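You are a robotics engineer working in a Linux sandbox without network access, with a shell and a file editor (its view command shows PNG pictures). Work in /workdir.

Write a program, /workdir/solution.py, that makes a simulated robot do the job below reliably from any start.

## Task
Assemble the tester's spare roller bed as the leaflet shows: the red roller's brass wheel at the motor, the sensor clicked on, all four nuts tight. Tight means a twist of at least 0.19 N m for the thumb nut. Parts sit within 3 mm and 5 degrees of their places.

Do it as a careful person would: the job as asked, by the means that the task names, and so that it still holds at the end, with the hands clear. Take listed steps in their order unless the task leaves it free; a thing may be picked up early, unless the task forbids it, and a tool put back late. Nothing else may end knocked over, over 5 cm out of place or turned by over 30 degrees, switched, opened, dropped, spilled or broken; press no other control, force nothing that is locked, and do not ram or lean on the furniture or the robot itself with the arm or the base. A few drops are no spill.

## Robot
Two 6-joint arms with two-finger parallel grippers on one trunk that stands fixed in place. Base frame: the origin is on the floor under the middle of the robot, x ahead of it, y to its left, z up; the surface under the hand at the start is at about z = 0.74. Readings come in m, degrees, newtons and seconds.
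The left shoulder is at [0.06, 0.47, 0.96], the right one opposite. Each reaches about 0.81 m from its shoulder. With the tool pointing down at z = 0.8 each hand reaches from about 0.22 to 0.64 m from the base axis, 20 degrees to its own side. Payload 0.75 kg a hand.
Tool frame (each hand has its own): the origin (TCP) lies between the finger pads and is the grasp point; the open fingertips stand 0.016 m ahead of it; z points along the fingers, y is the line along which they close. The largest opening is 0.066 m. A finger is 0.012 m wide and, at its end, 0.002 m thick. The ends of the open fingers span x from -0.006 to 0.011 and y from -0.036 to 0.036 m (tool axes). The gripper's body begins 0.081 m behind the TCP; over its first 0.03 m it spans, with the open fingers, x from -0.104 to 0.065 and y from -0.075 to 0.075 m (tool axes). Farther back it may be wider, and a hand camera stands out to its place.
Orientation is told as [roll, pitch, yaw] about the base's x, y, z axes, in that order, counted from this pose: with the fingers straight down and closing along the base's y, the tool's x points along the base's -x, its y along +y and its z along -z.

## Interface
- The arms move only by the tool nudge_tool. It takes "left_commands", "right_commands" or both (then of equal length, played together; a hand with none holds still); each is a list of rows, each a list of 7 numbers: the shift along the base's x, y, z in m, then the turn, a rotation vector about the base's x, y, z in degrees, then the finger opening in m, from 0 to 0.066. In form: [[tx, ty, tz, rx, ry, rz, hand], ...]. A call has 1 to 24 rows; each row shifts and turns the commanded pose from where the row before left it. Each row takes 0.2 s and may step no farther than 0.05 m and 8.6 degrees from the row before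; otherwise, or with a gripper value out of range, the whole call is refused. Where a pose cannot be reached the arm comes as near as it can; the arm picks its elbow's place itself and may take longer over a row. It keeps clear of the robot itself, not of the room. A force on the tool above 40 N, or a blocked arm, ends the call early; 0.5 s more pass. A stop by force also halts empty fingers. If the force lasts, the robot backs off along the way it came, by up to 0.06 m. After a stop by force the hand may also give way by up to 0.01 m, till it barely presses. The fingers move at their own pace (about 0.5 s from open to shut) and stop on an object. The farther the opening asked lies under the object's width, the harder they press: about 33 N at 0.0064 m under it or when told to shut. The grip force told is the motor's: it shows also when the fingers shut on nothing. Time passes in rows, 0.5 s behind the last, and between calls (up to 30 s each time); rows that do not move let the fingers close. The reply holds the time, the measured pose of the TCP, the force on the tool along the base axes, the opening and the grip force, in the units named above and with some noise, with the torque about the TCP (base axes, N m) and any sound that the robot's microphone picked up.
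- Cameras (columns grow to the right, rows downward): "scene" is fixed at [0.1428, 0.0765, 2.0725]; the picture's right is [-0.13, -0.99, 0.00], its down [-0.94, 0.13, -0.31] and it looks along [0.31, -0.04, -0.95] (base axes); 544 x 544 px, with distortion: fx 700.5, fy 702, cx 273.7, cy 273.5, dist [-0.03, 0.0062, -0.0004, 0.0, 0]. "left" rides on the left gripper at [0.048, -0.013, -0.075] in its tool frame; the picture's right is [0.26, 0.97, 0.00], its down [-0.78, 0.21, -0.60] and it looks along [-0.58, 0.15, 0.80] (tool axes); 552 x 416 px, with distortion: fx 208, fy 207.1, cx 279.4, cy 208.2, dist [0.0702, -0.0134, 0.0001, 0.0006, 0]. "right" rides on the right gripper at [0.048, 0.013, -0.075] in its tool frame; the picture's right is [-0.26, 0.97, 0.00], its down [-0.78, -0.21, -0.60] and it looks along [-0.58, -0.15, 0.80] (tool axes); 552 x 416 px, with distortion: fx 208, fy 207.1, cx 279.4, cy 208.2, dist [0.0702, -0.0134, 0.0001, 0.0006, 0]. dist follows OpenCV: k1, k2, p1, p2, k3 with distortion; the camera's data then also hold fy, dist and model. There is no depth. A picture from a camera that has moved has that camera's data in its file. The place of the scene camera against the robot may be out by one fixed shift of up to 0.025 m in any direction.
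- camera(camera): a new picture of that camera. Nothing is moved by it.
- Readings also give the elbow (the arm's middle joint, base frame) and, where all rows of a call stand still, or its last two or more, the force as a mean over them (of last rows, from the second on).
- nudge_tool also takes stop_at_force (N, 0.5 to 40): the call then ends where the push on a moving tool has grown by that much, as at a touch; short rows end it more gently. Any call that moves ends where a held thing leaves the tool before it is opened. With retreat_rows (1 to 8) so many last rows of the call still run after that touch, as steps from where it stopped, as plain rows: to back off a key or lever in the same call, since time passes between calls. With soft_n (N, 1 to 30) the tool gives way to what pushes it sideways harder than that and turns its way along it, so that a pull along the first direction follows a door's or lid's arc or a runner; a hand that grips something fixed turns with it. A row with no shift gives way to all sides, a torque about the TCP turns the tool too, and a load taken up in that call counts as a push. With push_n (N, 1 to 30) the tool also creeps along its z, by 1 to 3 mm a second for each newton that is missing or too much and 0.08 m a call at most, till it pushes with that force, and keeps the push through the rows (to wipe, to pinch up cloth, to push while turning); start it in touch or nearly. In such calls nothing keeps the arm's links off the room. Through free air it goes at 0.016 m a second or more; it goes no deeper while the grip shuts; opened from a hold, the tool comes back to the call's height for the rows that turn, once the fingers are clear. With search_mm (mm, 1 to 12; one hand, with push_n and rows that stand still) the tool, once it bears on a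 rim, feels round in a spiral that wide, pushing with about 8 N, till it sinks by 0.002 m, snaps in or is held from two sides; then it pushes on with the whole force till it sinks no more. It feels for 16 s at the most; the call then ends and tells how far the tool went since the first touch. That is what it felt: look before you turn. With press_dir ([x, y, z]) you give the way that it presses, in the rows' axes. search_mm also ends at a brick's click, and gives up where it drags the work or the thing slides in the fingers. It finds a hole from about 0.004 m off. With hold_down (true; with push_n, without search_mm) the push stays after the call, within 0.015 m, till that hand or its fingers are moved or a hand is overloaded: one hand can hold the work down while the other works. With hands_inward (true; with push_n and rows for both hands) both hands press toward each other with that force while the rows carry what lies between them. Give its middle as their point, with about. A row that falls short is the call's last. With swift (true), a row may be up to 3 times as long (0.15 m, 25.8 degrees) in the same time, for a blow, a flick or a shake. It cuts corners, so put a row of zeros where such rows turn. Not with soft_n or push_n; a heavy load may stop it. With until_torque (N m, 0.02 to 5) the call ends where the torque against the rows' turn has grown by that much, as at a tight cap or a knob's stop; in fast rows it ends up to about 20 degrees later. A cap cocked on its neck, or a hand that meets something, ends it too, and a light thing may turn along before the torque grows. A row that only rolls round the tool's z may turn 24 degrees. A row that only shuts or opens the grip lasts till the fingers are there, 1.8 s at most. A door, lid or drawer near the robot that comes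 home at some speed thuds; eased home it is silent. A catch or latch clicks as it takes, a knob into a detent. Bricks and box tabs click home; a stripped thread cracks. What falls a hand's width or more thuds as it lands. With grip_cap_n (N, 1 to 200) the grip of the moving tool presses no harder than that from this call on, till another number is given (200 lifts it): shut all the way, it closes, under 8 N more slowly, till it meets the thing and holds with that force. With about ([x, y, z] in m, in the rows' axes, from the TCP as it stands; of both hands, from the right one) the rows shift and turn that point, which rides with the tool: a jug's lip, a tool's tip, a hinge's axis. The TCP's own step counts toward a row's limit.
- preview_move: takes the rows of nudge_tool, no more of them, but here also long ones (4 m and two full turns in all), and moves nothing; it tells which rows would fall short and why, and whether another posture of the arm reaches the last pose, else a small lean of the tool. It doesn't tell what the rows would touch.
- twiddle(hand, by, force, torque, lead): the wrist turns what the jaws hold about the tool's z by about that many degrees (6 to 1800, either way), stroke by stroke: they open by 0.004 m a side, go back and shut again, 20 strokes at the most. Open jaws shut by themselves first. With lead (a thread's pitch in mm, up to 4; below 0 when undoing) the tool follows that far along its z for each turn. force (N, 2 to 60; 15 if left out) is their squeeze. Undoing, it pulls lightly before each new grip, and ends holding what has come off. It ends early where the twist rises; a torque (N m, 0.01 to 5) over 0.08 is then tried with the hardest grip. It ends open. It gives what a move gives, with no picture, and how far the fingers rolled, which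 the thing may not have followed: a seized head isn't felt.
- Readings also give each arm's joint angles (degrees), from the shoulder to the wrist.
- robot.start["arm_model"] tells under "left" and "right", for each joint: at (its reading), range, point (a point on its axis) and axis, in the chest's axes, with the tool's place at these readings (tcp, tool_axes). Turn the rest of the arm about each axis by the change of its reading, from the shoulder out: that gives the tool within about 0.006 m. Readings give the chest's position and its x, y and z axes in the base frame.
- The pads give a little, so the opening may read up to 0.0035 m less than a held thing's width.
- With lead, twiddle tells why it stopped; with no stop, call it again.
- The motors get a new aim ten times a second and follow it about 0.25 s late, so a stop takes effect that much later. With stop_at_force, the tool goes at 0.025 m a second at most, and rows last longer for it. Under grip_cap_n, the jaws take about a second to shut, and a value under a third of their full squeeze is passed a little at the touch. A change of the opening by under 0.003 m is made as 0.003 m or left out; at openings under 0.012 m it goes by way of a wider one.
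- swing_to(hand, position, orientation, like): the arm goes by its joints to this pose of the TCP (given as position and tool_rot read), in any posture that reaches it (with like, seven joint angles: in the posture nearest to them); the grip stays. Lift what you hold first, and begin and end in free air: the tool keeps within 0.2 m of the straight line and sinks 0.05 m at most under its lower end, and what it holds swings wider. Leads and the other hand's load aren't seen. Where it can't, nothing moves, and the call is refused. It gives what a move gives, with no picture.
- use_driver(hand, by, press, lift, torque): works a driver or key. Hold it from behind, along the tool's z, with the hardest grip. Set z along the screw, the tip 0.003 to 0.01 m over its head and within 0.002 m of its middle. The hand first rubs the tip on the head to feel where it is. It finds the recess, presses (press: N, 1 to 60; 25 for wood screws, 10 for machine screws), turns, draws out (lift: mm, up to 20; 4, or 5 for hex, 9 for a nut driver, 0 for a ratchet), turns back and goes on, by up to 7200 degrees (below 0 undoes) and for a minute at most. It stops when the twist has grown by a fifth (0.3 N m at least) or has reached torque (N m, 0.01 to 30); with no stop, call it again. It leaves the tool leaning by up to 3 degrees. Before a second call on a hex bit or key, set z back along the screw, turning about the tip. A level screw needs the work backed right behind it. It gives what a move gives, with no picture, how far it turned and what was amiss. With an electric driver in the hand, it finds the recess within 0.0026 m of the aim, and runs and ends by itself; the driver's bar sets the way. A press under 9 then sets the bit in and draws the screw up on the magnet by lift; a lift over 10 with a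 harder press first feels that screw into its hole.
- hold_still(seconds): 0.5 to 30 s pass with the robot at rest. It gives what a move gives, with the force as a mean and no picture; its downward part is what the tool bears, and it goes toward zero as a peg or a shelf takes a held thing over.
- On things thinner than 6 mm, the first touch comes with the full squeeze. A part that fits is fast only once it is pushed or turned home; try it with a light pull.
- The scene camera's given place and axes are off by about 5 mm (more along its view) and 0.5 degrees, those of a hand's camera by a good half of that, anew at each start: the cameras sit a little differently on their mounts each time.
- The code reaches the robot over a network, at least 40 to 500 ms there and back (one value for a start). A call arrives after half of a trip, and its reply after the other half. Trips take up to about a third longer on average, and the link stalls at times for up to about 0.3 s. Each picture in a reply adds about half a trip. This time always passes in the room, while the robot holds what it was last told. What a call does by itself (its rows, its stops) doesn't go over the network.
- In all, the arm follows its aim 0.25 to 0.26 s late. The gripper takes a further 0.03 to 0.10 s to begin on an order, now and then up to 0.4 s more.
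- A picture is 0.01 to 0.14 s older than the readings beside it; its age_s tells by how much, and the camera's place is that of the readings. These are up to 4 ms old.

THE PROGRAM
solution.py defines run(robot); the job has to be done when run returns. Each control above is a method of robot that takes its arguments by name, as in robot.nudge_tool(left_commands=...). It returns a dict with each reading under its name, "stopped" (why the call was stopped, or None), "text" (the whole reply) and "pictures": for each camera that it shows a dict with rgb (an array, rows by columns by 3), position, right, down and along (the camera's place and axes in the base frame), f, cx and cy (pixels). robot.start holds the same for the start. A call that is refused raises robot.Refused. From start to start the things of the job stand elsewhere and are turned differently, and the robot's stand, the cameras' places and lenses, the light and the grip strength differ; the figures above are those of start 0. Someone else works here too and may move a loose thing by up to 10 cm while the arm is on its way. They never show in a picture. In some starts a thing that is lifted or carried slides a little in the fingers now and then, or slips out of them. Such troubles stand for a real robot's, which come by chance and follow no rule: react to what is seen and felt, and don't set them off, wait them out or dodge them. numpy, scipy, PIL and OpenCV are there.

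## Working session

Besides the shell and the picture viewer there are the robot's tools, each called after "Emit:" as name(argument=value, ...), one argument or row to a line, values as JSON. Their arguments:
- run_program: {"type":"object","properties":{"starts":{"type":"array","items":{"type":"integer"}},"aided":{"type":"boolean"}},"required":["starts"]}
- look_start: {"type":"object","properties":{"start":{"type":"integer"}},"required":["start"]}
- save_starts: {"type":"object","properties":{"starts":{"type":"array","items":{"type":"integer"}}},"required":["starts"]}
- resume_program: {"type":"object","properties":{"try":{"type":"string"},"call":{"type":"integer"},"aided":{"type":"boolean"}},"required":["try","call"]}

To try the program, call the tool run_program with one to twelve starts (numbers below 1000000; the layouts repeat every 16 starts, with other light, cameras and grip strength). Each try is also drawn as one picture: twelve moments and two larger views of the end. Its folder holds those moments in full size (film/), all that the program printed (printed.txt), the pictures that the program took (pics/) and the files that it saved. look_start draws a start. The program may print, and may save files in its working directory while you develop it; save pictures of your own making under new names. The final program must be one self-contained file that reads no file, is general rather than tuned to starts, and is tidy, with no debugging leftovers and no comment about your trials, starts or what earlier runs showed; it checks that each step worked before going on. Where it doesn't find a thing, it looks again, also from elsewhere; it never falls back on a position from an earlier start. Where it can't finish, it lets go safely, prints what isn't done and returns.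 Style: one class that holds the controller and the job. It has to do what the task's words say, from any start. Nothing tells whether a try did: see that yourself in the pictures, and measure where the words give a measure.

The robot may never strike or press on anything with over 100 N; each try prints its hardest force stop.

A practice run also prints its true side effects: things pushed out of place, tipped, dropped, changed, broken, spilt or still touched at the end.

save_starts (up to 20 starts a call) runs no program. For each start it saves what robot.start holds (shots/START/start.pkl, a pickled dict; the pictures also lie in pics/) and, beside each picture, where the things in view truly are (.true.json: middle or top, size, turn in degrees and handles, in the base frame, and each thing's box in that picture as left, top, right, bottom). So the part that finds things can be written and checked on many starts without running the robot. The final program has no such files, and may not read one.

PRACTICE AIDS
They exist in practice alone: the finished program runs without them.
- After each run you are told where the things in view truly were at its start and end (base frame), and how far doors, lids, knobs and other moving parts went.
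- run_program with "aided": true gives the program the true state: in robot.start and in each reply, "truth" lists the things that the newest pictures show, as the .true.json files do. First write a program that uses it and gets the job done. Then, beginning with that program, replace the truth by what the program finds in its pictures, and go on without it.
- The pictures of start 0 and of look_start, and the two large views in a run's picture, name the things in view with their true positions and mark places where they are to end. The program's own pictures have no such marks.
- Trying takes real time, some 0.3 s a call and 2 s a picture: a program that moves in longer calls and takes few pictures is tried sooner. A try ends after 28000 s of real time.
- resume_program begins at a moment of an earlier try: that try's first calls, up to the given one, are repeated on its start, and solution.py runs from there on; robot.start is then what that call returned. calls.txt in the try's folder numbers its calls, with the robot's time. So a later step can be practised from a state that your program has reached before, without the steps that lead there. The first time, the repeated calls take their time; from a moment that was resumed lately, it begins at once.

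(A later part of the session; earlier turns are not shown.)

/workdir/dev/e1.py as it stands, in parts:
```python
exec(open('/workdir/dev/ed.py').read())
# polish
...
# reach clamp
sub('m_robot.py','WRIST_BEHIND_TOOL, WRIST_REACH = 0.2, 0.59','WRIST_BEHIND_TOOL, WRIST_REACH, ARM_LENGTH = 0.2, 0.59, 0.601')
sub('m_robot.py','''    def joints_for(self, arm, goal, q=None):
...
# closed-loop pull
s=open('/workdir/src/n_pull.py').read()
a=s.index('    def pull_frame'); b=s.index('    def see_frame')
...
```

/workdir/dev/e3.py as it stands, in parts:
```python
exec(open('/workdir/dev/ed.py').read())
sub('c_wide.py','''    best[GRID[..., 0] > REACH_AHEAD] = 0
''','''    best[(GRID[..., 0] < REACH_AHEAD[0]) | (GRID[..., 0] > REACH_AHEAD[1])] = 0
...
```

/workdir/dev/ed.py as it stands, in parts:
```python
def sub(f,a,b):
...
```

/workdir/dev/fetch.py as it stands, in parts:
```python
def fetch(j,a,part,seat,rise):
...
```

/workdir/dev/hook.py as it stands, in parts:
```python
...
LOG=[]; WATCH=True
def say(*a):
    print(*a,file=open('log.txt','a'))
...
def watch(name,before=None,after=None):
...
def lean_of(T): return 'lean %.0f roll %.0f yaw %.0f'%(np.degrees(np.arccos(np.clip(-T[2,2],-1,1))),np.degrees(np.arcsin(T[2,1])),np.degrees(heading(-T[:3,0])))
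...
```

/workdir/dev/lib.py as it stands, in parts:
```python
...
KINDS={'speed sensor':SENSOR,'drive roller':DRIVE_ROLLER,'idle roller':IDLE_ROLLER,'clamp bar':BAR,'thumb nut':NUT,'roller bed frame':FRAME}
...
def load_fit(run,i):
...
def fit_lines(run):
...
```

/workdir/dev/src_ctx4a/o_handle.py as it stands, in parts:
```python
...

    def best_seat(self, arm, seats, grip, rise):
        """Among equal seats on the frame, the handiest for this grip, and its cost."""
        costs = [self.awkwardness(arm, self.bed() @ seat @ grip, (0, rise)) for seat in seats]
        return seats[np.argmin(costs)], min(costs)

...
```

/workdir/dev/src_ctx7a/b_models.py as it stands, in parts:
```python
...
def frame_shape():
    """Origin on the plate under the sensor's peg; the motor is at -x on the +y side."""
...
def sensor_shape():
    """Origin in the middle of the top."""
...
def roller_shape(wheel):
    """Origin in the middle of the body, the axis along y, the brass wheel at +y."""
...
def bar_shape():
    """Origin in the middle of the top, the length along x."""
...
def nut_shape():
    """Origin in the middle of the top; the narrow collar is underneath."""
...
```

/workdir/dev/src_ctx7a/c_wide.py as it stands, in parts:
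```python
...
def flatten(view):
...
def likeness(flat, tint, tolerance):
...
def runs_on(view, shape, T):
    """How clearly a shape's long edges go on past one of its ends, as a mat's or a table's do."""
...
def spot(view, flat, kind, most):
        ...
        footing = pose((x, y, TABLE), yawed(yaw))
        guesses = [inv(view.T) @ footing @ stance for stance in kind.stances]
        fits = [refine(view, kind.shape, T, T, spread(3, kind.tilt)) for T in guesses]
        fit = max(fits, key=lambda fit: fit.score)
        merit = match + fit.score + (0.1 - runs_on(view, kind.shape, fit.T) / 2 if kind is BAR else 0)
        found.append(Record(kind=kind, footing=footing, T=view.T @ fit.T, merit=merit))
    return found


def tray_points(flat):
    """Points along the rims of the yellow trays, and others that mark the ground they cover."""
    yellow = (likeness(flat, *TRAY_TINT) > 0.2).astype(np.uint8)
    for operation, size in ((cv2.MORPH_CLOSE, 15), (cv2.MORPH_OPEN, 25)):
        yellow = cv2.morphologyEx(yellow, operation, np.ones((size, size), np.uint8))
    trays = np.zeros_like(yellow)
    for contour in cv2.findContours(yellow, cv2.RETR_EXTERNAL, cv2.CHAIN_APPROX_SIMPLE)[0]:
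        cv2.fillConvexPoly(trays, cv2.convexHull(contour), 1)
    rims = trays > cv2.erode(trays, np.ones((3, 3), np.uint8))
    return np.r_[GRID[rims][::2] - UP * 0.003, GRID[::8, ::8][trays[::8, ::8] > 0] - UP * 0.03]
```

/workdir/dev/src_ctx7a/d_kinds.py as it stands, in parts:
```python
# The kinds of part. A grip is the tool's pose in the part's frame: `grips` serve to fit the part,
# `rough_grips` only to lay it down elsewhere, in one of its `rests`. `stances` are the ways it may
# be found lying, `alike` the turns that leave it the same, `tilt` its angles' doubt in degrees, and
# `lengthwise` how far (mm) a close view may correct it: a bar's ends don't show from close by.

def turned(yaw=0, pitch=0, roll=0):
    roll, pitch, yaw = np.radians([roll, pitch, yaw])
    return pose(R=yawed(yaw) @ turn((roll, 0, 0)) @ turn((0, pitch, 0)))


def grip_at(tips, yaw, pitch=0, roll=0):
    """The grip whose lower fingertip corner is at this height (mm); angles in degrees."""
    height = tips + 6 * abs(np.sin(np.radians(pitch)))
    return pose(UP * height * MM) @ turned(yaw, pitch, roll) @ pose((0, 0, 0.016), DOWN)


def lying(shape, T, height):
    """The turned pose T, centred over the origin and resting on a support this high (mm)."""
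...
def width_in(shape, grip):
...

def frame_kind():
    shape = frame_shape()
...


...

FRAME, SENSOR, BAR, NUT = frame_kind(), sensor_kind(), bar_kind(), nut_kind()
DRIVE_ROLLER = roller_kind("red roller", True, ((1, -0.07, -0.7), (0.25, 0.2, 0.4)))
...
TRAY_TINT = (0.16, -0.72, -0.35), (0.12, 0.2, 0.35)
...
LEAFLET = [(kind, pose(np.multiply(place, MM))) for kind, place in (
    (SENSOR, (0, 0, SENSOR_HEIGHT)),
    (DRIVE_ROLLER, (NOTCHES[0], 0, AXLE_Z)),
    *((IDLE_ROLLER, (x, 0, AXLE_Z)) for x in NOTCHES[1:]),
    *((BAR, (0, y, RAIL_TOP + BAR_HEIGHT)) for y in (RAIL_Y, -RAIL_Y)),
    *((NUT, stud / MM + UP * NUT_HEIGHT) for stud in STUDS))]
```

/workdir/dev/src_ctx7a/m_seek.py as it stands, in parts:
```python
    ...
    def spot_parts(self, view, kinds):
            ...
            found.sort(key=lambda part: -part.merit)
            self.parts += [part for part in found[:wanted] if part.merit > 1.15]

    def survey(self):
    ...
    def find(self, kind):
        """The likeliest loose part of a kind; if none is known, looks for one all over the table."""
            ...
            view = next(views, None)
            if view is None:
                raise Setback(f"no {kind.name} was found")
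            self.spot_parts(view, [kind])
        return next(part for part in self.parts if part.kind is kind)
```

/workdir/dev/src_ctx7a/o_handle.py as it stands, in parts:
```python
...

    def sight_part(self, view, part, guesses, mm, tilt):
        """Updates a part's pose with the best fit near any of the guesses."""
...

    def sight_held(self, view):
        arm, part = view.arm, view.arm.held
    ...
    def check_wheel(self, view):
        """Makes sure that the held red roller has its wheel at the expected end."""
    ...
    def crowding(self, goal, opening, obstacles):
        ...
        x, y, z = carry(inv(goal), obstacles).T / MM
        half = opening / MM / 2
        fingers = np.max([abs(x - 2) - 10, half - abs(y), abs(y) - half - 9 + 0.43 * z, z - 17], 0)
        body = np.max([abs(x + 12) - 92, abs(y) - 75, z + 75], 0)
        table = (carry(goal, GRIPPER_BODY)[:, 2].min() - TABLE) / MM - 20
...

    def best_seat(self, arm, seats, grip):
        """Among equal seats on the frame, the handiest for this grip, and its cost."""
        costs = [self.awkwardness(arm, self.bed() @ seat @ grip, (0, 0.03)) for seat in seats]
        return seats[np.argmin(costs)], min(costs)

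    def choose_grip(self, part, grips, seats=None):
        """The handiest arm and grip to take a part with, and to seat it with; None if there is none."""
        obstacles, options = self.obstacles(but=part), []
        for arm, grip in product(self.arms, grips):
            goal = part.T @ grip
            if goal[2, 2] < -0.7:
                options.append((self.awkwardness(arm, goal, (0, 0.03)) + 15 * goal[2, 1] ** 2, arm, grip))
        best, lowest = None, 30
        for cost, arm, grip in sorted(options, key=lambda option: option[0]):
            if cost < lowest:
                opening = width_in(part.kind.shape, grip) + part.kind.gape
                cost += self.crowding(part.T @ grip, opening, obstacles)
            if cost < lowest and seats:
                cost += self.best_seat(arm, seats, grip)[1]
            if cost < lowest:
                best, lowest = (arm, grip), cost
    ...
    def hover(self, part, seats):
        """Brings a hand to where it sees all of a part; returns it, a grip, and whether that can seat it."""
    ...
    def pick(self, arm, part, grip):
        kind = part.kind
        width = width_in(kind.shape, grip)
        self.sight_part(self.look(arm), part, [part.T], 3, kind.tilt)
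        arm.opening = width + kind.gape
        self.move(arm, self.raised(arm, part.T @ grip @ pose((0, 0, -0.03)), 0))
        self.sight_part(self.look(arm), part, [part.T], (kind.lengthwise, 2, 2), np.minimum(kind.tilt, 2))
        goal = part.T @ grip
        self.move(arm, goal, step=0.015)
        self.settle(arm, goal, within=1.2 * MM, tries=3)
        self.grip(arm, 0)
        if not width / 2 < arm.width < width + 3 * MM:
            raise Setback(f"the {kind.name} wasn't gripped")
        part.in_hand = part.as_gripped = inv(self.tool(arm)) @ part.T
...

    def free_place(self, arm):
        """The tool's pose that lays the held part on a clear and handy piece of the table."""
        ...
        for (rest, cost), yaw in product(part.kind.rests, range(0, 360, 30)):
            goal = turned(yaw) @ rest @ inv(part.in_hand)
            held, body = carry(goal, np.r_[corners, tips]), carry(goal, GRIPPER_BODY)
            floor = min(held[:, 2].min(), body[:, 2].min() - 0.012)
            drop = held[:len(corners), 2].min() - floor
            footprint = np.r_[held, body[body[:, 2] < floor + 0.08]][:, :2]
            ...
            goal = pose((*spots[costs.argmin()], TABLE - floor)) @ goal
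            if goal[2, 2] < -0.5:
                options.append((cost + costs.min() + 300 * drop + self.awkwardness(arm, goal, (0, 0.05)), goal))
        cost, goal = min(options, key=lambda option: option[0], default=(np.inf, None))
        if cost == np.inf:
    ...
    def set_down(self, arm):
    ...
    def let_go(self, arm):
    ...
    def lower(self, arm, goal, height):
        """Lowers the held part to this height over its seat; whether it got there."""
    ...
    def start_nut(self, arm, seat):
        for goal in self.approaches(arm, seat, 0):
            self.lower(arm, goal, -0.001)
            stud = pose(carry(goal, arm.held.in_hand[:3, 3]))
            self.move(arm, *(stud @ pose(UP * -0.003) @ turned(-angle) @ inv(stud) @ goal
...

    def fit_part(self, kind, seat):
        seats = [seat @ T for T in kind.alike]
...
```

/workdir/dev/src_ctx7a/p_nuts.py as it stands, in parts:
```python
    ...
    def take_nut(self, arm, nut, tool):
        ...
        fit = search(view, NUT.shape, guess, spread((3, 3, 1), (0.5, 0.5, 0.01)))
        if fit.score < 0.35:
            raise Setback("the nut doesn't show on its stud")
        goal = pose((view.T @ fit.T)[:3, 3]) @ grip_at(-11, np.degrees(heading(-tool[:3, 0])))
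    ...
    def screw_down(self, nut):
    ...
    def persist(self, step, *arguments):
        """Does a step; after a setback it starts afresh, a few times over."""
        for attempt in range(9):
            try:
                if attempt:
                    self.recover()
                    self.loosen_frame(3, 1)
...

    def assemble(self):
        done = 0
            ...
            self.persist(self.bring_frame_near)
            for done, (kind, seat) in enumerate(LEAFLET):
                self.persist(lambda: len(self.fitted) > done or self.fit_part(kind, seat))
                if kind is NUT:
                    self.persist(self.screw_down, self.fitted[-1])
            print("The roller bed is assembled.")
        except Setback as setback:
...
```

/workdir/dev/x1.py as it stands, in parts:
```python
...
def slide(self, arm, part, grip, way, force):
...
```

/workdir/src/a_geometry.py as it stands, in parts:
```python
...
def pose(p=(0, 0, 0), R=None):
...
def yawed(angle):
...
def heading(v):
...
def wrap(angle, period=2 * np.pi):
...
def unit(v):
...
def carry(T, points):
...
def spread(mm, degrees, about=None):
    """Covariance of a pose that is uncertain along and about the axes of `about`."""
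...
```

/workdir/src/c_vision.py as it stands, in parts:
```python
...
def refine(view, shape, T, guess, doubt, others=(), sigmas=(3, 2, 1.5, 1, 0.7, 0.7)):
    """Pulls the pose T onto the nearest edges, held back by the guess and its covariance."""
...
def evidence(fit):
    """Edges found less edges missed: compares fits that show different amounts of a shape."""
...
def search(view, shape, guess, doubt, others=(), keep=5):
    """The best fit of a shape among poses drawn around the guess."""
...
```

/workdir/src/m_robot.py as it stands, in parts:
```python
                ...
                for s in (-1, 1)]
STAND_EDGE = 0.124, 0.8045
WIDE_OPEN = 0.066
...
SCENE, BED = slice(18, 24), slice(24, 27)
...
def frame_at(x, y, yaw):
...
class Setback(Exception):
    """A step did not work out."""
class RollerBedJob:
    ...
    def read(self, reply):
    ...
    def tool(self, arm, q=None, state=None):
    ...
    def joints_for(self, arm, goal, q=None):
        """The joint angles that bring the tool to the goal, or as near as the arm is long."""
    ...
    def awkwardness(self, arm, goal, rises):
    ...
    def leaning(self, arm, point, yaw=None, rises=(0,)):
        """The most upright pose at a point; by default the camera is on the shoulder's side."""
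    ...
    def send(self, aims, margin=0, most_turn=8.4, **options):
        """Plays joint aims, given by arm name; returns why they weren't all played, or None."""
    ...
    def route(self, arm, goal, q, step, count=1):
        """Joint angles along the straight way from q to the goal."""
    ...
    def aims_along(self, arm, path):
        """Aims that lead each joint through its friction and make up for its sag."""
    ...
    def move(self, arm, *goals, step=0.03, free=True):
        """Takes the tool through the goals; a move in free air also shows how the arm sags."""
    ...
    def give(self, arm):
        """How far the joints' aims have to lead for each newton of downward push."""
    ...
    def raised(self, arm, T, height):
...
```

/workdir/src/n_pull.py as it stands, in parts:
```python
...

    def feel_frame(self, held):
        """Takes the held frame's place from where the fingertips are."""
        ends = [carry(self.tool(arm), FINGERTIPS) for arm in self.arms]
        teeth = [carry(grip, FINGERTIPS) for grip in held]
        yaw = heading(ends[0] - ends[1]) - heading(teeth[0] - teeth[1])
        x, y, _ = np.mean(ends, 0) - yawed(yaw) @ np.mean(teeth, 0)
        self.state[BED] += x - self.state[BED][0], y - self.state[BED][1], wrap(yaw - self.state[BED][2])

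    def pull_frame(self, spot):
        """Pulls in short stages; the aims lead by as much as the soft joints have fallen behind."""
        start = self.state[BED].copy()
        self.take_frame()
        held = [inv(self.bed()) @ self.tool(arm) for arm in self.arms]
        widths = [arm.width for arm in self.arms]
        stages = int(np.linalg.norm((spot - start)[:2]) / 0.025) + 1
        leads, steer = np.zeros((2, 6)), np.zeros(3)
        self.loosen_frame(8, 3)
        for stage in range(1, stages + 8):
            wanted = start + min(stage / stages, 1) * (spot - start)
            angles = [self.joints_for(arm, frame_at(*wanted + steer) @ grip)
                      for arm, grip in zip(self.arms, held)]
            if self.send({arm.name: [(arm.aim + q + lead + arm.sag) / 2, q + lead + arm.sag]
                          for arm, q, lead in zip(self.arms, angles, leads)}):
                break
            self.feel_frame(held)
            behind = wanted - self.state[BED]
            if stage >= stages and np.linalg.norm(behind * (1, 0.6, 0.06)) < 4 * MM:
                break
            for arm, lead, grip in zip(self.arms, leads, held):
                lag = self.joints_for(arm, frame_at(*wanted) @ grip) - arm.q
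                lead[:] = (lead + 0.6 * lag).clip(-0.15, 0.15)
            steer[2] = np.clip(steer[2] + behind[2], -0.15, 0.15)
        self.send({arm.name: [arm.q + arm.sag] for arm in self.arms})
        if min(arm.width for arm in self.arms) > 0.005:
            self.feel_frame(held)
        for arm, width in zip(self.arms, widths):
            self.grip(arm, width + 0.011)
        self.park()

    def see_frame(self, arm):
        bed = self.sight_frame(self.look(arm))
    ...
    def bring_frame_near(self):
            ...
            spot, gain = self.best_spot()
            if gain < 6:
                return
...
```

```bash
cd /workdir; cat > dev/e2.py <<'EOF'
exec(open('/workdir/dev/ed.py').read())
s=open('/workdir/src/n_pull.py').read()
a=s.index('    def feel_frame'); b=s.index('    def see_frame')
s=s[:a]+'''    def feel_frame(self, held):
        """Takes the held frame's place from where the fingertips are; returns how far it has come."""
        ends = [carry(self.tool(arm), FINGERTIPS) for arm in self.arms]
        teeth = [carry(grip, FINGERTIPS) for grip in held]
        yaw = heading(ends[0] - ends[1]) - heading(teeth[0] - teeth[1])
        x, y, _ = np.mean(ends, 0) - yawed(yaw) @ np.mean(teeth, 0)
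        change = wrap((x, y, yaw) - self.state[BED])
        self.state[BED] += change
        return np.linalg.norm(change[:2])

    def pull_frame(self, spot):
        """Pulls in short stages; the aims lead by as much as the soft joints fall behind."""
        start = self.state[BED].copy()
        self.take_frame()
        self.loosen_frame(8, 3)
        held = [inv(self.bed()) @ self.tool(arm) for arm in self.arms]
        widths = [arm.width for arm in self.arms]
        way = (spot - start) * (1, 1, 0)
        leads, steer = np.zeros((2, 6)), np.zeros(3)
        for arm, lead in zip(self.arms, leads):
            sideways = np.cross(unit(self.tool(arm)[:3, 3] - arm.shoulder), unit(way))[2]
            lead[0] = -arm.side * WAIST_LEAD * sideways
        stages = int(np.linalg.norm(way) / 0.025) + 1
        for stage in range(1, stages + 5):
            wanted, aims = start + min(stage / stages, 1) * (spot - start), {}
            for arm, lead, grip in zip(self.arms, leads, held):
                aim = self.joints_for(arm, frame_at(*wanted + steer) @ grip) + lead + arm.sag
                aims[arm.name] = np.linspace(arm.aim, aim, 5)[1:]
            if self.send(aims):
                break
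            progress, behind = self.feel_frame(held), wanted - self.state[BED]
            if stage >= stages and min(5 * progress, np.linalg.norm(behind * (1, 0.6, 0.06))) < 4 * MM:
                break
            for arm, lead, grip in zip(self.arms, leads, held):
                lag = self.joints_for(arm, frame_at(*wanted) @ grip) - arm.q
                lead[:] = (lead + 0.6 * lag).clip(-1.2 * WAIST_LEAD, 1.2 * WAIST_LEAD)
            steer[2] = np.clip(steer[2] + behind[2], -0.12, 0.12)
        self.send({arm.name: [arm.q + arm.sag] for arm in self.arms})
        for arm, width in zip(self.arms, widths):
            self.grip(arm, width + 0.011)
        self.park()

'''+s[b:]
s=s.replace('if gain < 6:','if gain < 10:')
open('/workdir/src/n_pull.py','w').write(s)
sub('m_robot.py','''STAND_EDGE =''','''WAIST_LEAD = np.radians(5)
STAND_EDGE =''')

# tumbled stances
sub('c_wide.py','''        guesses = [inv(view.T) @ footing @ stance for stance in kind.stances]
        fits = [refine(view, kind.shape, T, T, spread(3, kind.tilt)) for T in guesses]
        fit = max(fits, key=lambda fit: fit.score)
        merit = match + fit.score + (0.1 - runs_on(view, kind.shape, fit.T) / 2 if kind is BAR else 0)
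''','''        fits = []
        for stance in kind.stances + kind.tumbles:
            T = inv(view.T) @ footing @ stance
            fits.append(refine(view, kind.shape, T, T, spread(3, tilt_of(kind, stance))))
        fit = max(fits[:len(kind.stances)], key=lambda fit: fit.score)
        merit = match + max(fit.score, max(fit.score for fit in fits) - 0.05)
        if kind is BAR:
            merit += 0.1 - runs_on(view, kind.shape, fit.T) / 2
''')
sub('c_wide.py','''    rims = trays > cv2.erode(trays, np.ones((3, 3), np.uint8))
''','''    in_sight = cv2.erode(flat.free.astype(np.uint8), np.ones((7, 7), np.uint8))
    rims = trays * in_sight > cv2.erode(trays, np.ones((3, 3), np.uint8))
''')
s=open('/workdir/src/d_kinds.py').read()
a=s.index('# The kinds of part'); b=s.index('def turned')
s=s[:a]+'''# The kinds of part. A grip is the tool's pose in the part's frame: `grips` serve to fit the part,
# `rough_grips` only to lay it down elsewhere, in one of its `rests`, each of which has a cost.
# `stances` are the usual ways it lies and `tumbles` the rare ones, `alike` the turns that leave it
# the same. `tilt` and `spin` are the doubts (degrees) about its own axes and the vertical, and
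# `lengthwise` how far (mm) a close view may correct it: a bar's ends don't show from close by.

def new_kind(name, shape, **traits):
    usual = dict(tumbles=[], rests=[(pose(), 0)], rough_grips=traits.get("grips"), spin=0, lengthwise=2)
    return Record(name=name, shape=shape, **{**usual, **traits})


def tilt_of(kind, T):
    return np.maximum(kind.tilt, kind.spin * abs(T[2, :3]))


'''+s[b:]
a=s.index('def frame_kind'); b=s.index('FRAME, SENSOR, BAR, NUT =')
s=s[:a]+'''def grips_around(shape, yaws):
    """Grips from all sides, with the fingertips a little past the middle of the shape."""
    middle = pose(shape.solids[0].mean(0))
    return [middle @ turned(yaw, pitch) @ grip_at(-2, 0) for yaw in yaws for pitch in range(-180, 180, 15)]


def frame_kind():
    shape = frame_shape()
    return new_kind("frame", shape, tint=((-0.26, 0.06, -0.5), (0.12, 0.1, 0.35)),
                    stances=[lying(shape, turned(yaw), 2) for yaw in (0, 180)], tilt=(0.5, 0.5, 2))


def sensor_kind():
    shape = sensor_shape()
    on_side = [turned(yaw, pitch=90) for yaw in (0, 180)]
    on_end = [turned(yaw, roll=90) for yaw in (0, 90, 180, 270)]
    grips = [grip_at(-15, yaw, pitch) for yaw in (90, -90) for pitch in range(-16, 17, 8)]
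    return new_kind("sensor", shape, tint=((-0.27, 0.53, -0.53), (0.2, 0.2, 0.4)),
                    stances=[lying(shape, pose(), 2)], tilt=(1, 1, 1), spin=8,
                    tumbles=[lying(shape, T, 2) for T in (*on_side, *on_end, turned(roll=180))],
                    alike=[pose(), turned(180)], gape=16 * MM,
                    grips=grips, rough_grips=grips_around(shape, range(0, 360, 90)),
                    rests=[(pose(), 0)] + [(turned(roll=roll), 20) for roll in (-90, 90)])


def roller_kind(name, wheel, tint):
    grips = [pose((0, 0.006 * wheel, 0)) @ grip_at(0, yaw, pitch, roll) @ pose((0, 0, 0.008))
             for yaw in (-90, 90) for pitch in range(-30, 31, 6) for roll in (-12, 0, 12)]
    stances = [pose(UP * 0.016) @ turned(yaw) for yaw in ((0, 180) if wheel else (0,))]
    alike = [turned(yaw, pitch) for yaw in ((0,) if wheel else (0, 180)) for pitch in range(-24, 25, 4)]
    return new_kind(name, roller_shape(wheel), tint=tint, stances=stances, tilt=(1.5, 0.01, 5),
                    alike=alike, gape=14 * MM, grips=grips)


def bar_kind():
    shape = bar_shape()
    on_edge = pose(UP * -BAR_HEIGHT / 2 * MM) @ turned(roll=90)
    leans = list(product((0, 180), range(-36, 37, 12), range(-24, 25, 6)))
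    grips = [grip_at(-8.5, yaw, pitch) for yaw in (0, 180) for pitch in range(-30, 31, 6)]
    rough_grips = ([grip_at(-7.5, *lean) for lean in leans]
                   + [on_edge @ grip_at(-2, *lean) for lean in leans])
    rests = [(turned(roll=roll), cost) for roll, cost in ((0, 0), (-40, 0), (-140, 0), (-90, 20))]
    return new_kind("clamp bar", shape, tint=((-0.01, 0.06, -0.08), (0.08, 0.1, 0.4)),
                    stances=[lying(shape, pose(), 8), lying(shape, turned(roll=-90), 2)],
                    tumbles=[lying(shape, turned(roll=roll), 8) for roll in (-13, 13)],
                    tilt=(0.5, 2, 3), lengthwise=0.6, alike=[pose(), turned(180)], gape=13 * MM,
                    grips=grips, rough_grips=rough_grips, rests=rests)


def nut_kind():
    shape, yaws = nut_shape(), range(0, 360, 15)
    on_side = [turned(yaw, roll=90) for yaw in yaws[::3]]
    grips = [grip_at(-11, yaw, pitch) for yaw in yaws for pitch in range(-32, 33, 8)]
    return new_kind("thumb nut", shape, tint=((0.18, -0.7, -0.4), (0.2, 0.3, 0.6)),
                    stances=[lying(shape, pose(), 2)], tilt=(1, 1, 0.01), spin=12,
                    tumbles=[lying(shape, T, 2) for T in (*on_side, turned(roll=180))],
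                    alike=[turned(yaw) for yaw in yaws], gape=12 * MM,
                    grips=grips, rough_grips=grips + grips_around(shape, yaws[::2]),
                    rests=[(pose(), 0)] + [(turned(yaw) @ turned(pitch=90) @ turned(spin), 20)
                                           for yaw in (0,) for spin in yaws[::2]])


'''+s[b:]
open('/workdir/src/d_kinds.py','w').write(s)
EOF
python3 dev/e2.py; python3 - <<'EOF'
exec(open('/workdir/dev/lib.py').read())
print(SENSOR.shape.solids[0].mean(0), NUT.shape.solids[0].mean(0))
for i in (165,167):
    v,shape,guess,doubt,others,fit=load_fit('/workdir/runs/037_start31',i)
    foot=v.T@fit.T; foot=pose((*foot[:2,3],TABLE))
    t=time.time()
    fits=[search(v,NUT.shape,inv(v.T)@foot@s,spread((6,6,5),tilt_of(NUT,s))) for s in NUT.stances+NUT.tumbles]
    print(time.time()-t,[('%.2f %.0f'%(f.score,evidence(f))) for f in fits]); b=max(fits,key=evidence); print((v.T@b.T).round(3))
EOF
```

```text
[ 0.    0.   -0.01] [ 0. -0. -0.]
1.567565679550171 ['0.37 4', '0.37 4', '0.28 -5', '0.47 14', '0.44 12', '0.30 -3', '0.27 -6', '0.73 38', '0.73 38', '0.32 -2']
[[ 0.27 -0.   -0.96  0.51]
 [-0.96 -0.   -0.27 -0.34]
 [-0.    1.   -0.    0.75]
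 [ 0.    0.    0.    1.  ]]
1.3427810668945312 ['0.36 3', '0.24 -9', '0.30 -3', '0.40 8', '0.37 4', '0.24 -8', '0.32 -1', '0.65 31', '0.64 30', '0.30 -3']
[[ 0.39 -0.01 -0.92  0.51]
 [-0.92 -0.   -0.39 -0.26]
 [ 0.    1.   -0.01  0.75]
 [ 0.    0.    0.    1.  ]]
```

```bash
cd /workdir; cat > dev/e3.py <<'EOF'
exec(open('/workdir/dev/ed.py').read())
sub('d_kinds.py','''rests=[(pose(), 0)] + [(turned(yaw) @ turned(pitch=90) @ turned(spin), 20)
                                           for yaw in (0,) for spin in yaws[::2]])''','''rests=[(pose(), 0)] + [(turned(pitch=90) @ turned(yaw), 10) for yaw in yaws[::2]])''')
sub('d_kinds.py','(turned(roll=roll), 20) for roll in (-90, 90)','(turned(roll=roll), 10) for roll in (-90, 90)')
sub('d_kinds.py','(-90, 20))','(-90, 12))')
sub('d_kinds.py','''def turned(yaw''','''def laying_cost(kind, grip):
    """How awkward it is to lay a part down again from this grip."""
    leans = [(cost, (rest @ grip)[2, 2]) for rest, cost in kind.rests]
    return min((cost + 10 * (1 + down) for cost, down in leans if down < -0.55), default=np.inf)


def turned(yaw''')
sub('c_wide.py','''    yellow = (likeness(flat, *TRAY_TINT) > 0.2).astype(np.uint8)
    for operation, size in ((cv2.MORPH_CLOSE, 15), (cv2.MORPH_OPEN, 25)):
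        yellow = cv2.morphologyEx(yellow, operation, np.ones((size, size), np.uint8))
''','''    def morphed(mask, operation, size):
        return cv2.morphologyEx(mask.astype(np.uint8), operation, np.ones((size, size), np.uint8))

    yellow = morphed(likeness(flat, *TRAY_TINT) > 0.2, cv2.MORPH_CLOSE, 15)
    yellow &= morphed(yellow | ~flat.free, cv2.MORPH_OPEN, 25)
''')
sub('c_wide.py','''    in_sight = cv2.erode(flat.free.astype(np.uint8), np.ones((7, 7), np.uint8))
    rims = trays * in_sight > cv2.erode(trays, np.ones((3, 3), np.uint8))
''','''    rims = trays * morphed(flat.free, cv2.MORPH_ERODE, 7) > morphed(trays, cv2.MORPH_ERODE, 3)
''')
sub('m_seek.py','if part.merit > 1.15]','if part.merit > self.least_merit]')
sub('m_seek.py','''            if view is None:
''','''            if view is None:
                self.least_merit -= 0.08
''')
f='o_handle.py'
s=open('/workdir/src/'+f).read()
a=s.index('    def sight_part'); b=s.index('    def sight_held')
s=s[:a]+'''    def sight_part(self, view, part, guesses, mm, most_tilt=90):
        """Updates a part's pose with the best fit near any of the guesses."""
        near = [other for other in self.parts
                if other is not part and np.linalg.norm((other.T - part.T)[:3, 3]) < 0.12]
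        fits = []
        for T in guesses:
            doubt = spread(mm, tilt_of(part.kind, T).clip(0, most_tilt))
            others = [(other.kind.shape, inv(T) @ other.T) for other in near]
            fits.append(search(view, part.kind.shape, inv(view.T) @ T, doubt, others))
        fit = max(fits, key=evidence)
        if fit.score < 0.4 or fit.support < 15:
            self.misses.append((part.kind, part.footing))
            raise Setback(f"the {part.kind.name} isn't where it was seen")
        part.T = view.T @ fit.T

'''+s[b:]
open('/workdir/src/'+f,'w').write(s)
sub(f,'''        half = opening / MM / 2
        fingers = np.max([abs(x - 2) - 10, half - abs(y), abs(y) - half - 9 + 0.43 * z, z - 17], 0)
''','''        fingers = np.max([abs(x - 2) - 10, abs(y) - opening / MM / 2 - 9 + 0.43 * z, z - 17], 0)
''')
sub(f,'''    def best_seat(self, arm, seats, grip):
        """Among equal seats on the frame, the handiest for this grip, and its cost."""
        costs = [self.awkwardness(arm, self.bed() @ seat @ grip, (0, 0.03)) for seat in seats]
''','''    def best_seat(self, arm, seats, grip, rise):
        """Among equal seats on the frame, the handiest for this grip, and its cost."""
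        costs = [self.awkwardness(arm, self.bed() @ seat @ grip, (0, rise)) for seat in seats]
''')
sub(f,'''            if goal[2, 2] < -0.7:
                options.append((self.awkwardness(arm, goal, (0, 0.03)) + 15 * goal[2, 1] ** 2, arm, grip))
        best, lowest = None, 30
''','''            if goal[2, 2] < -0.64:
                cost = self.awkwardness(arm, goal, (0, 0.03)) + 15 * goal[2, 1] ** 2
                options.append((cost + 0.4 * self.attempt * whim.random(), arm, grip))
        best, lowest = None, 40
''')
sub(f,'''        obstacles, options = self.obstacles(but=part), []
''','''        obstacles, options = self.obstacles(but=part), []
        whim = np.random.default_rng(self.attempt)  # so that a new attempt goes about it differently
''')
sub(f,'''            if cost < lowest and seats:
                cost += self.best_seat(arm, seats, grip)[1]
''','''            if cost < lowest:
                cost += self.best_seat(arm, seats, grip, 0.03)[1] if seats else laying_cost(part.kind, grip)
''')
sub(f,'''        self.sight_part(self.look(arm), part, [part.T], 3, kind.tilt)
''','''        self.sight_part(self.look(arm), part, [part.T], 3)
''')
sub(f,'''(kind.lengthwise, 2, 2), np.minimum(kind.tilt, 2))
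        goal = part.T @ grip
        self.move(arm, goal, step=0.015)
        self.settle(arm, goal, within=1.2 * MM, tries=3)
        self.grip(arm, 0)
        if not width / 2 < arm.width < width + 3 * MM:
''','''(kind.lengthwise, 2, 2), 2)
        goal = part.T @ grip
        self.move(arm, goal, step=0.015, free=False)
        self.settle(arm, goal, within=1.2 * MM, tries=2)
        if gap(goal, self.tool(arm))[2] > 4.5 * MM:
            raise Setback(f"the fingers don't get down to the {kind.name}")
        self.grip(arm, 0)
        gauge = np.ptp(kind.shape.solids[0], axis=0)[abs(grip[:3, 1]).argmax()]
        if not -3.5 * MM < arm.width - gauge < 1.8 * MM:
''')
sub(f,'''        width = width_in(kind.shape, grip)
        self.sight_part''','''        self.sight_part''')
sub(f,'''        arm.opening = width + kind.gape
''','''        arm.opening = width_in(kind.shape, grip) + kind.gape
''')
sub(f,'''    def free_place(self''','''    def slide(self, arm, point, way):
        """Draws a part along the table with the shut fingertips on this point of its top."""
        tool = self.leaning(arm, point + way + FINGERTIPS, rises=(0, 0.03))
        touch = pose(point, tool[:3, :3]) @ pose((-0.008, 0, 0) - FINGERTIPS)
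        arm.opening = 0
        self.travel(arm, pose(UP * 0.025) @ touch)
        self.settle(arm, pose(UP * 0.008) @ touch)
        self.move(arm, pose(UP * -0.002) @ touch, step=0.004, free=False)
        path = self.route(arm, pose(way) @ self.tool(arm), arm.q, 0.004)
        self.send({arm.name: self.aims_along(arm, path) + 6 * self.give(arm)})
        self.move(arm, self.raised(arm, pose(UP * 0.03) @ self.tool(arm), 0), step=0.01)

    def make_room(self, view, bar):
        """Slides a bar away from a tray's rim that leaves no room for a finger; whether it had to."""
        corners = carry(bar.T, BAR.shape.solids[0])
        axes = pose(corners.mean(0), yawed(heading(bar.T[:3, 0])))
        x, y, z = carry(inv(axes), np.r_[self.trays, tray_points(flatten(view))]).T
        beside = (abs(x) < 0.015) & (abs(y) < 0.026) & (z > 0)
        if beside.any():
            top = np.r_[axes[:2, 3], np.sort(corners[:, 2])[4:].mean()]
            self.slide(view.arm, top, -0.025 * np.sign(y[beside].mean()) * axes[:3, 1])
        return beside.any()

    def free_place(self''')
sub(f,'''            goal = turned(yaw) @ rest @ inv(part.in_hand)
''','''            goal = turned(yaw) @ rest @ inv(part.in_hand)
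            if goal[2, 2] > -0.5:
                continue
''')
sub(f,'''            if goal[2, 2] < -0.5:
                options.append((cost + costs.min() + 300 * drop + self.awkwardness(arm, goal, (0, 0.05)), goal))
''','''            options.append((cost + costs.min() + 300 * drop + self.awkwardness(arm, goal, (0, 0.05)), goal))
''')
sub(f,'''            self.lower(arm, goal, -0.001)
            stud =''','''            if not self.lower(arm, goal, -0.001):
                continue
            stud =''')
s=open('/workdir/src/'+f).read()
a=s.index('    def fit_part')
s=s[:a]+'''    def fetch(self, kind, seats):
        """Picks a part up so that it can be seated, laying it down anew as often as that takes."""
        for _ in range(6):
            part = self.find(kind)
            view = self.look(self.hover(part, seats)[0])
            guesses = [part.footing @ stance for stance in kind.stances + kind.tumbles]
            self.sight_part(view, part, guesses, (6, 6, 5))
            if not (kind is BAR and self.make_room(view, part)):
                arm, grip, direct = self.hover(part, seats)
                self.pick(arm, part, grip)
                if direct:
                    return arm, part
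                self.set_down(arm)
            self.survey()
        raise Setback(f"the {kind.name} can't be gripped so that it fits")

    def fit_part(self, kind, seat):
        seats = [seat @ T for T in kind.alike]
        arm, part = self.fetch(kind, seats)
        view = self.look(arm)
        self.sight_held(view)
        if kind is DRIVE_ROLLER:
            self.check_wheel(view)
        part.seat, cost = self.best_seat(arm, seats, inv(part.in_hand), 0)
        if cost == np.inf:
            raise Setback(f"the {kind.name} can't be seated from this grip")
        self.travel(arm, self.raised(arm, self.bed() @ part.seat @ inv(part.in_hand), PLATE_TOP + 0.085))
        methods = {SENSOR.name: self.click_sensor, BAR.name: self.lay_bar, NUT.name: self.start_nut}
        methods.get(kind.name, self.lay_roller)(arm, part.seat)
        part.turned, part.missed, self.least_merit = 0, 0, FAIR_MERIT
        self.parts = [other for other in self.parts if other is not part]
        self.fitted.append(part)
        self.let_go(arm)
'''
open('/workdir/src/'+f,'w').write(s)
f='p_nuts.py'
sub(f,'''        if fit.score < 0.35:
''','''        nut.missed = nut.missed + 1 if fit.score < 0.42 else 0
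        if nut.missed > 1:
            self.fitted.pop()
        if nut.missed:
''')
sub(f,'''        for attempt in range(9):
            try:
                if attempt:
''','''        for self.attempt in range(9):
            try:
                if self.attempt:
''')
sub(f,'''    def assemble(self):''','''    def add_part(self, index):
        kind, seat = LEAFLET[index]
        if len(self.fitted) == index:
            self.fit_part(kind, seat)
        if kind is NUT:
            self.screw_down(self.fitted[index])

    def assemble(self):''')
sub(f,'''            for done, (kind, seat) in enumerate(LEAFLET):
                self.persist(lambda: len(self.fitted) > done or self.fit_part(kind, seat))
                if kind is NUT:
                    self.persist(self.screw_down, self.fitted[-1])
''','''            for done in range(len(LEAFLET)):
                self.persist(self.add_part, done)
''')
EOF
python3 dev/e3.py; cat >> dev/hook.py <<'EOF'
watch('make_room',None,lambda s,r,v,b:(r,b.T[:3,3]*1e3)); watch('slide',None,lambda s,r,a,p,w:(p*1e3,w*1e3,lean_of(s.tool(a))))
watch('feel_frame',None,lambda s,r,h:((s.state[BED]*(1e3,1e3,57.3)).round(1),*[np.round(s.reply[a.name+'_force']) for a in s.arms]))
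watch('fetch')
EOF
cat > dev/t54.py <<'EOF'
exec(open('/workdir/dev/hook.py').read())
# replay the first (hover) sight of each logged loose part with all stances
for run in sorted(glob.glob('/workdir/runs/037_start*')):
    run=os.path.basename(run); new=False; out=[]
    for n,i,name,l in fit_lines(run):
        if n is None:
            if 'fit_part ====' in l or 'free_place' in l: new=True
            continue
        if not new or name not in sys.argv[1:]: continue
        new=False
        kind=[k for k in KINDS.values() if k.name==name][0]
        v,shape,guess,doubt,others,fit=load_fit('/workdir/runs/'+run,i)
        if np.abs(np.sqrt(doubt[0,0])-0.006)>1e-4: continue
        foot=v.T@guess@inv(kind.stances[0])
        fits=[search(v,shape,inv(v.T)@foot@s,spread((6,6,5),tilt_of(kind,s)),[(o,inv(foot@s)@v.T@guess@T) for o,T in others]) for s in kind.stances+kind.tumbles]
        e=np.array([evidence(f) for f in fits]); k=e.argmax()
        out.append('%d:%d(%.0f>%.0f %.2f)'%(i,k,e[k],np.sort(e)[-2],fits[k].score))
    print(run,*out,flush=True)
EOF
sed -i 's/^def say(\*a):/def say(*a):/' dev/hook.py; mkdir -p /tmp/w && cd /tmp/w && python3 /workdir/dev/t54.py "clamp bar" "thumb nut" sensor
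```

```text
037_start16 13:0(37>33 0.64) 62:0(67>65 0.64) 73:0(72>24 0.67) 77:2(60>50 0.72) 88:0(20>4 0.56) 109:0(23>11 0.59) 126:0(14>-7 0.50) 143:0(8>-6 0.43)
037_start18 13:0(69>54 0.81) 62:2(108>89 0.84) 73:2(112>96 0.87) 84:0(29>6 0.67) 101:0(28>10 0.66) 118:0(28>7 0.67) 135:0(33>11 0.71)
037_start19 13:0(80>61 0.89) 64:0(93>76 0.76) 77:0(91>31 0.75) 81:2(71>68 0.80) 92:0(42>18 0.83) 108:0(32>17 0.76) 124:0(30>7 0.69) 141:0(34>9 0.73)
037_start21 20:0(70>54 0.82) 81:2(116>88 0.89) 92:2(115>92 0.86) 103:0(40>17 0.80) 121:0(23>-1 0.60) 140:0(28>3 0.66) 144:0(27>4 0.64) 162:0(33>9 0.72)
037_start22 13:0(60>44 0.75) 67:2(111>89 0.86) 88:2(111>95 0.85) 99:0(20>-1 0.56) 118:0(36>21 0.75) 135:0(37>6 0.77) 153:0(25>-2 0.63)
037_start24 19:0(63>51 0.77) 68:2(109>88 0.83) 79:2(112>98 0.85) 96:0(34>-0 0.73) 112:0(20>-1 0.57) 130:0(25>-3 0.62) 149:0(37>19 0.77)
037_start25 13:0(70>56 0.82) 66:0(84>80 0.73) 77:3(105>46 0.83) 81:2(96>86 0.79) 92:0(23>5 0.61) 110:1(-15>-15 0.19) 112:0(30>7 0.68) 129:0(36>15 0.76) 147:0(35>12 0.74)
037_start26 25:0(63>54 0.77) 76:3(74>65 0.69) 87:0(70>69 0.67) 95:3(68>28 0.67)
037_start28 13:0(47>36 0.72) 62:0(66>23 0.64) 67:2(112>82 0.86) 78:0(87>55 0.73) 83:0(62>45 0.62) 88:0(41>26 0.52) 92:3(66>54 0.76) 105:0(31>10 0.70) 122:0(21>5 0.58) 141:9(25>21 0.56)
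037_start29 13:0(75>56 0.85) 62:2(64>55 0.63) 73:1(62>41 0.68) 77:1(79>44 0.72) 81:2(103>79 0.82) 92:0(26>3 0.64) 109:0(26>-2 0.63) 126:0(21>-3 0.58) 142:0(34>14 0.74)
037_start30 19:0(55>46 0.71) 70:2(73>71 0.78) 81:2(58>56 0.71) 92:0(25>9 0.62) 99:0(28>10 0.66) 116:0(17>4 0.54) 132:0(17>-2 0.54) 149:0(35>18 0.74)
037_start31 13:0(45>33 0.79) 40:0(63>49 0.77) 89:2(74>73 0.82) 100:1(28>10 0.46) 104:1(45>38 0.54) 108:1(38>36 0.52) 112:2(83>49 0.73) 129:0(27>8 0.66) 148:0(18>2 0.55) 165:5(38>38 0.73) 167:7(31>30 0.65) 169:1(-8>-9 0.25) 171:5(35>34 0.70)
```

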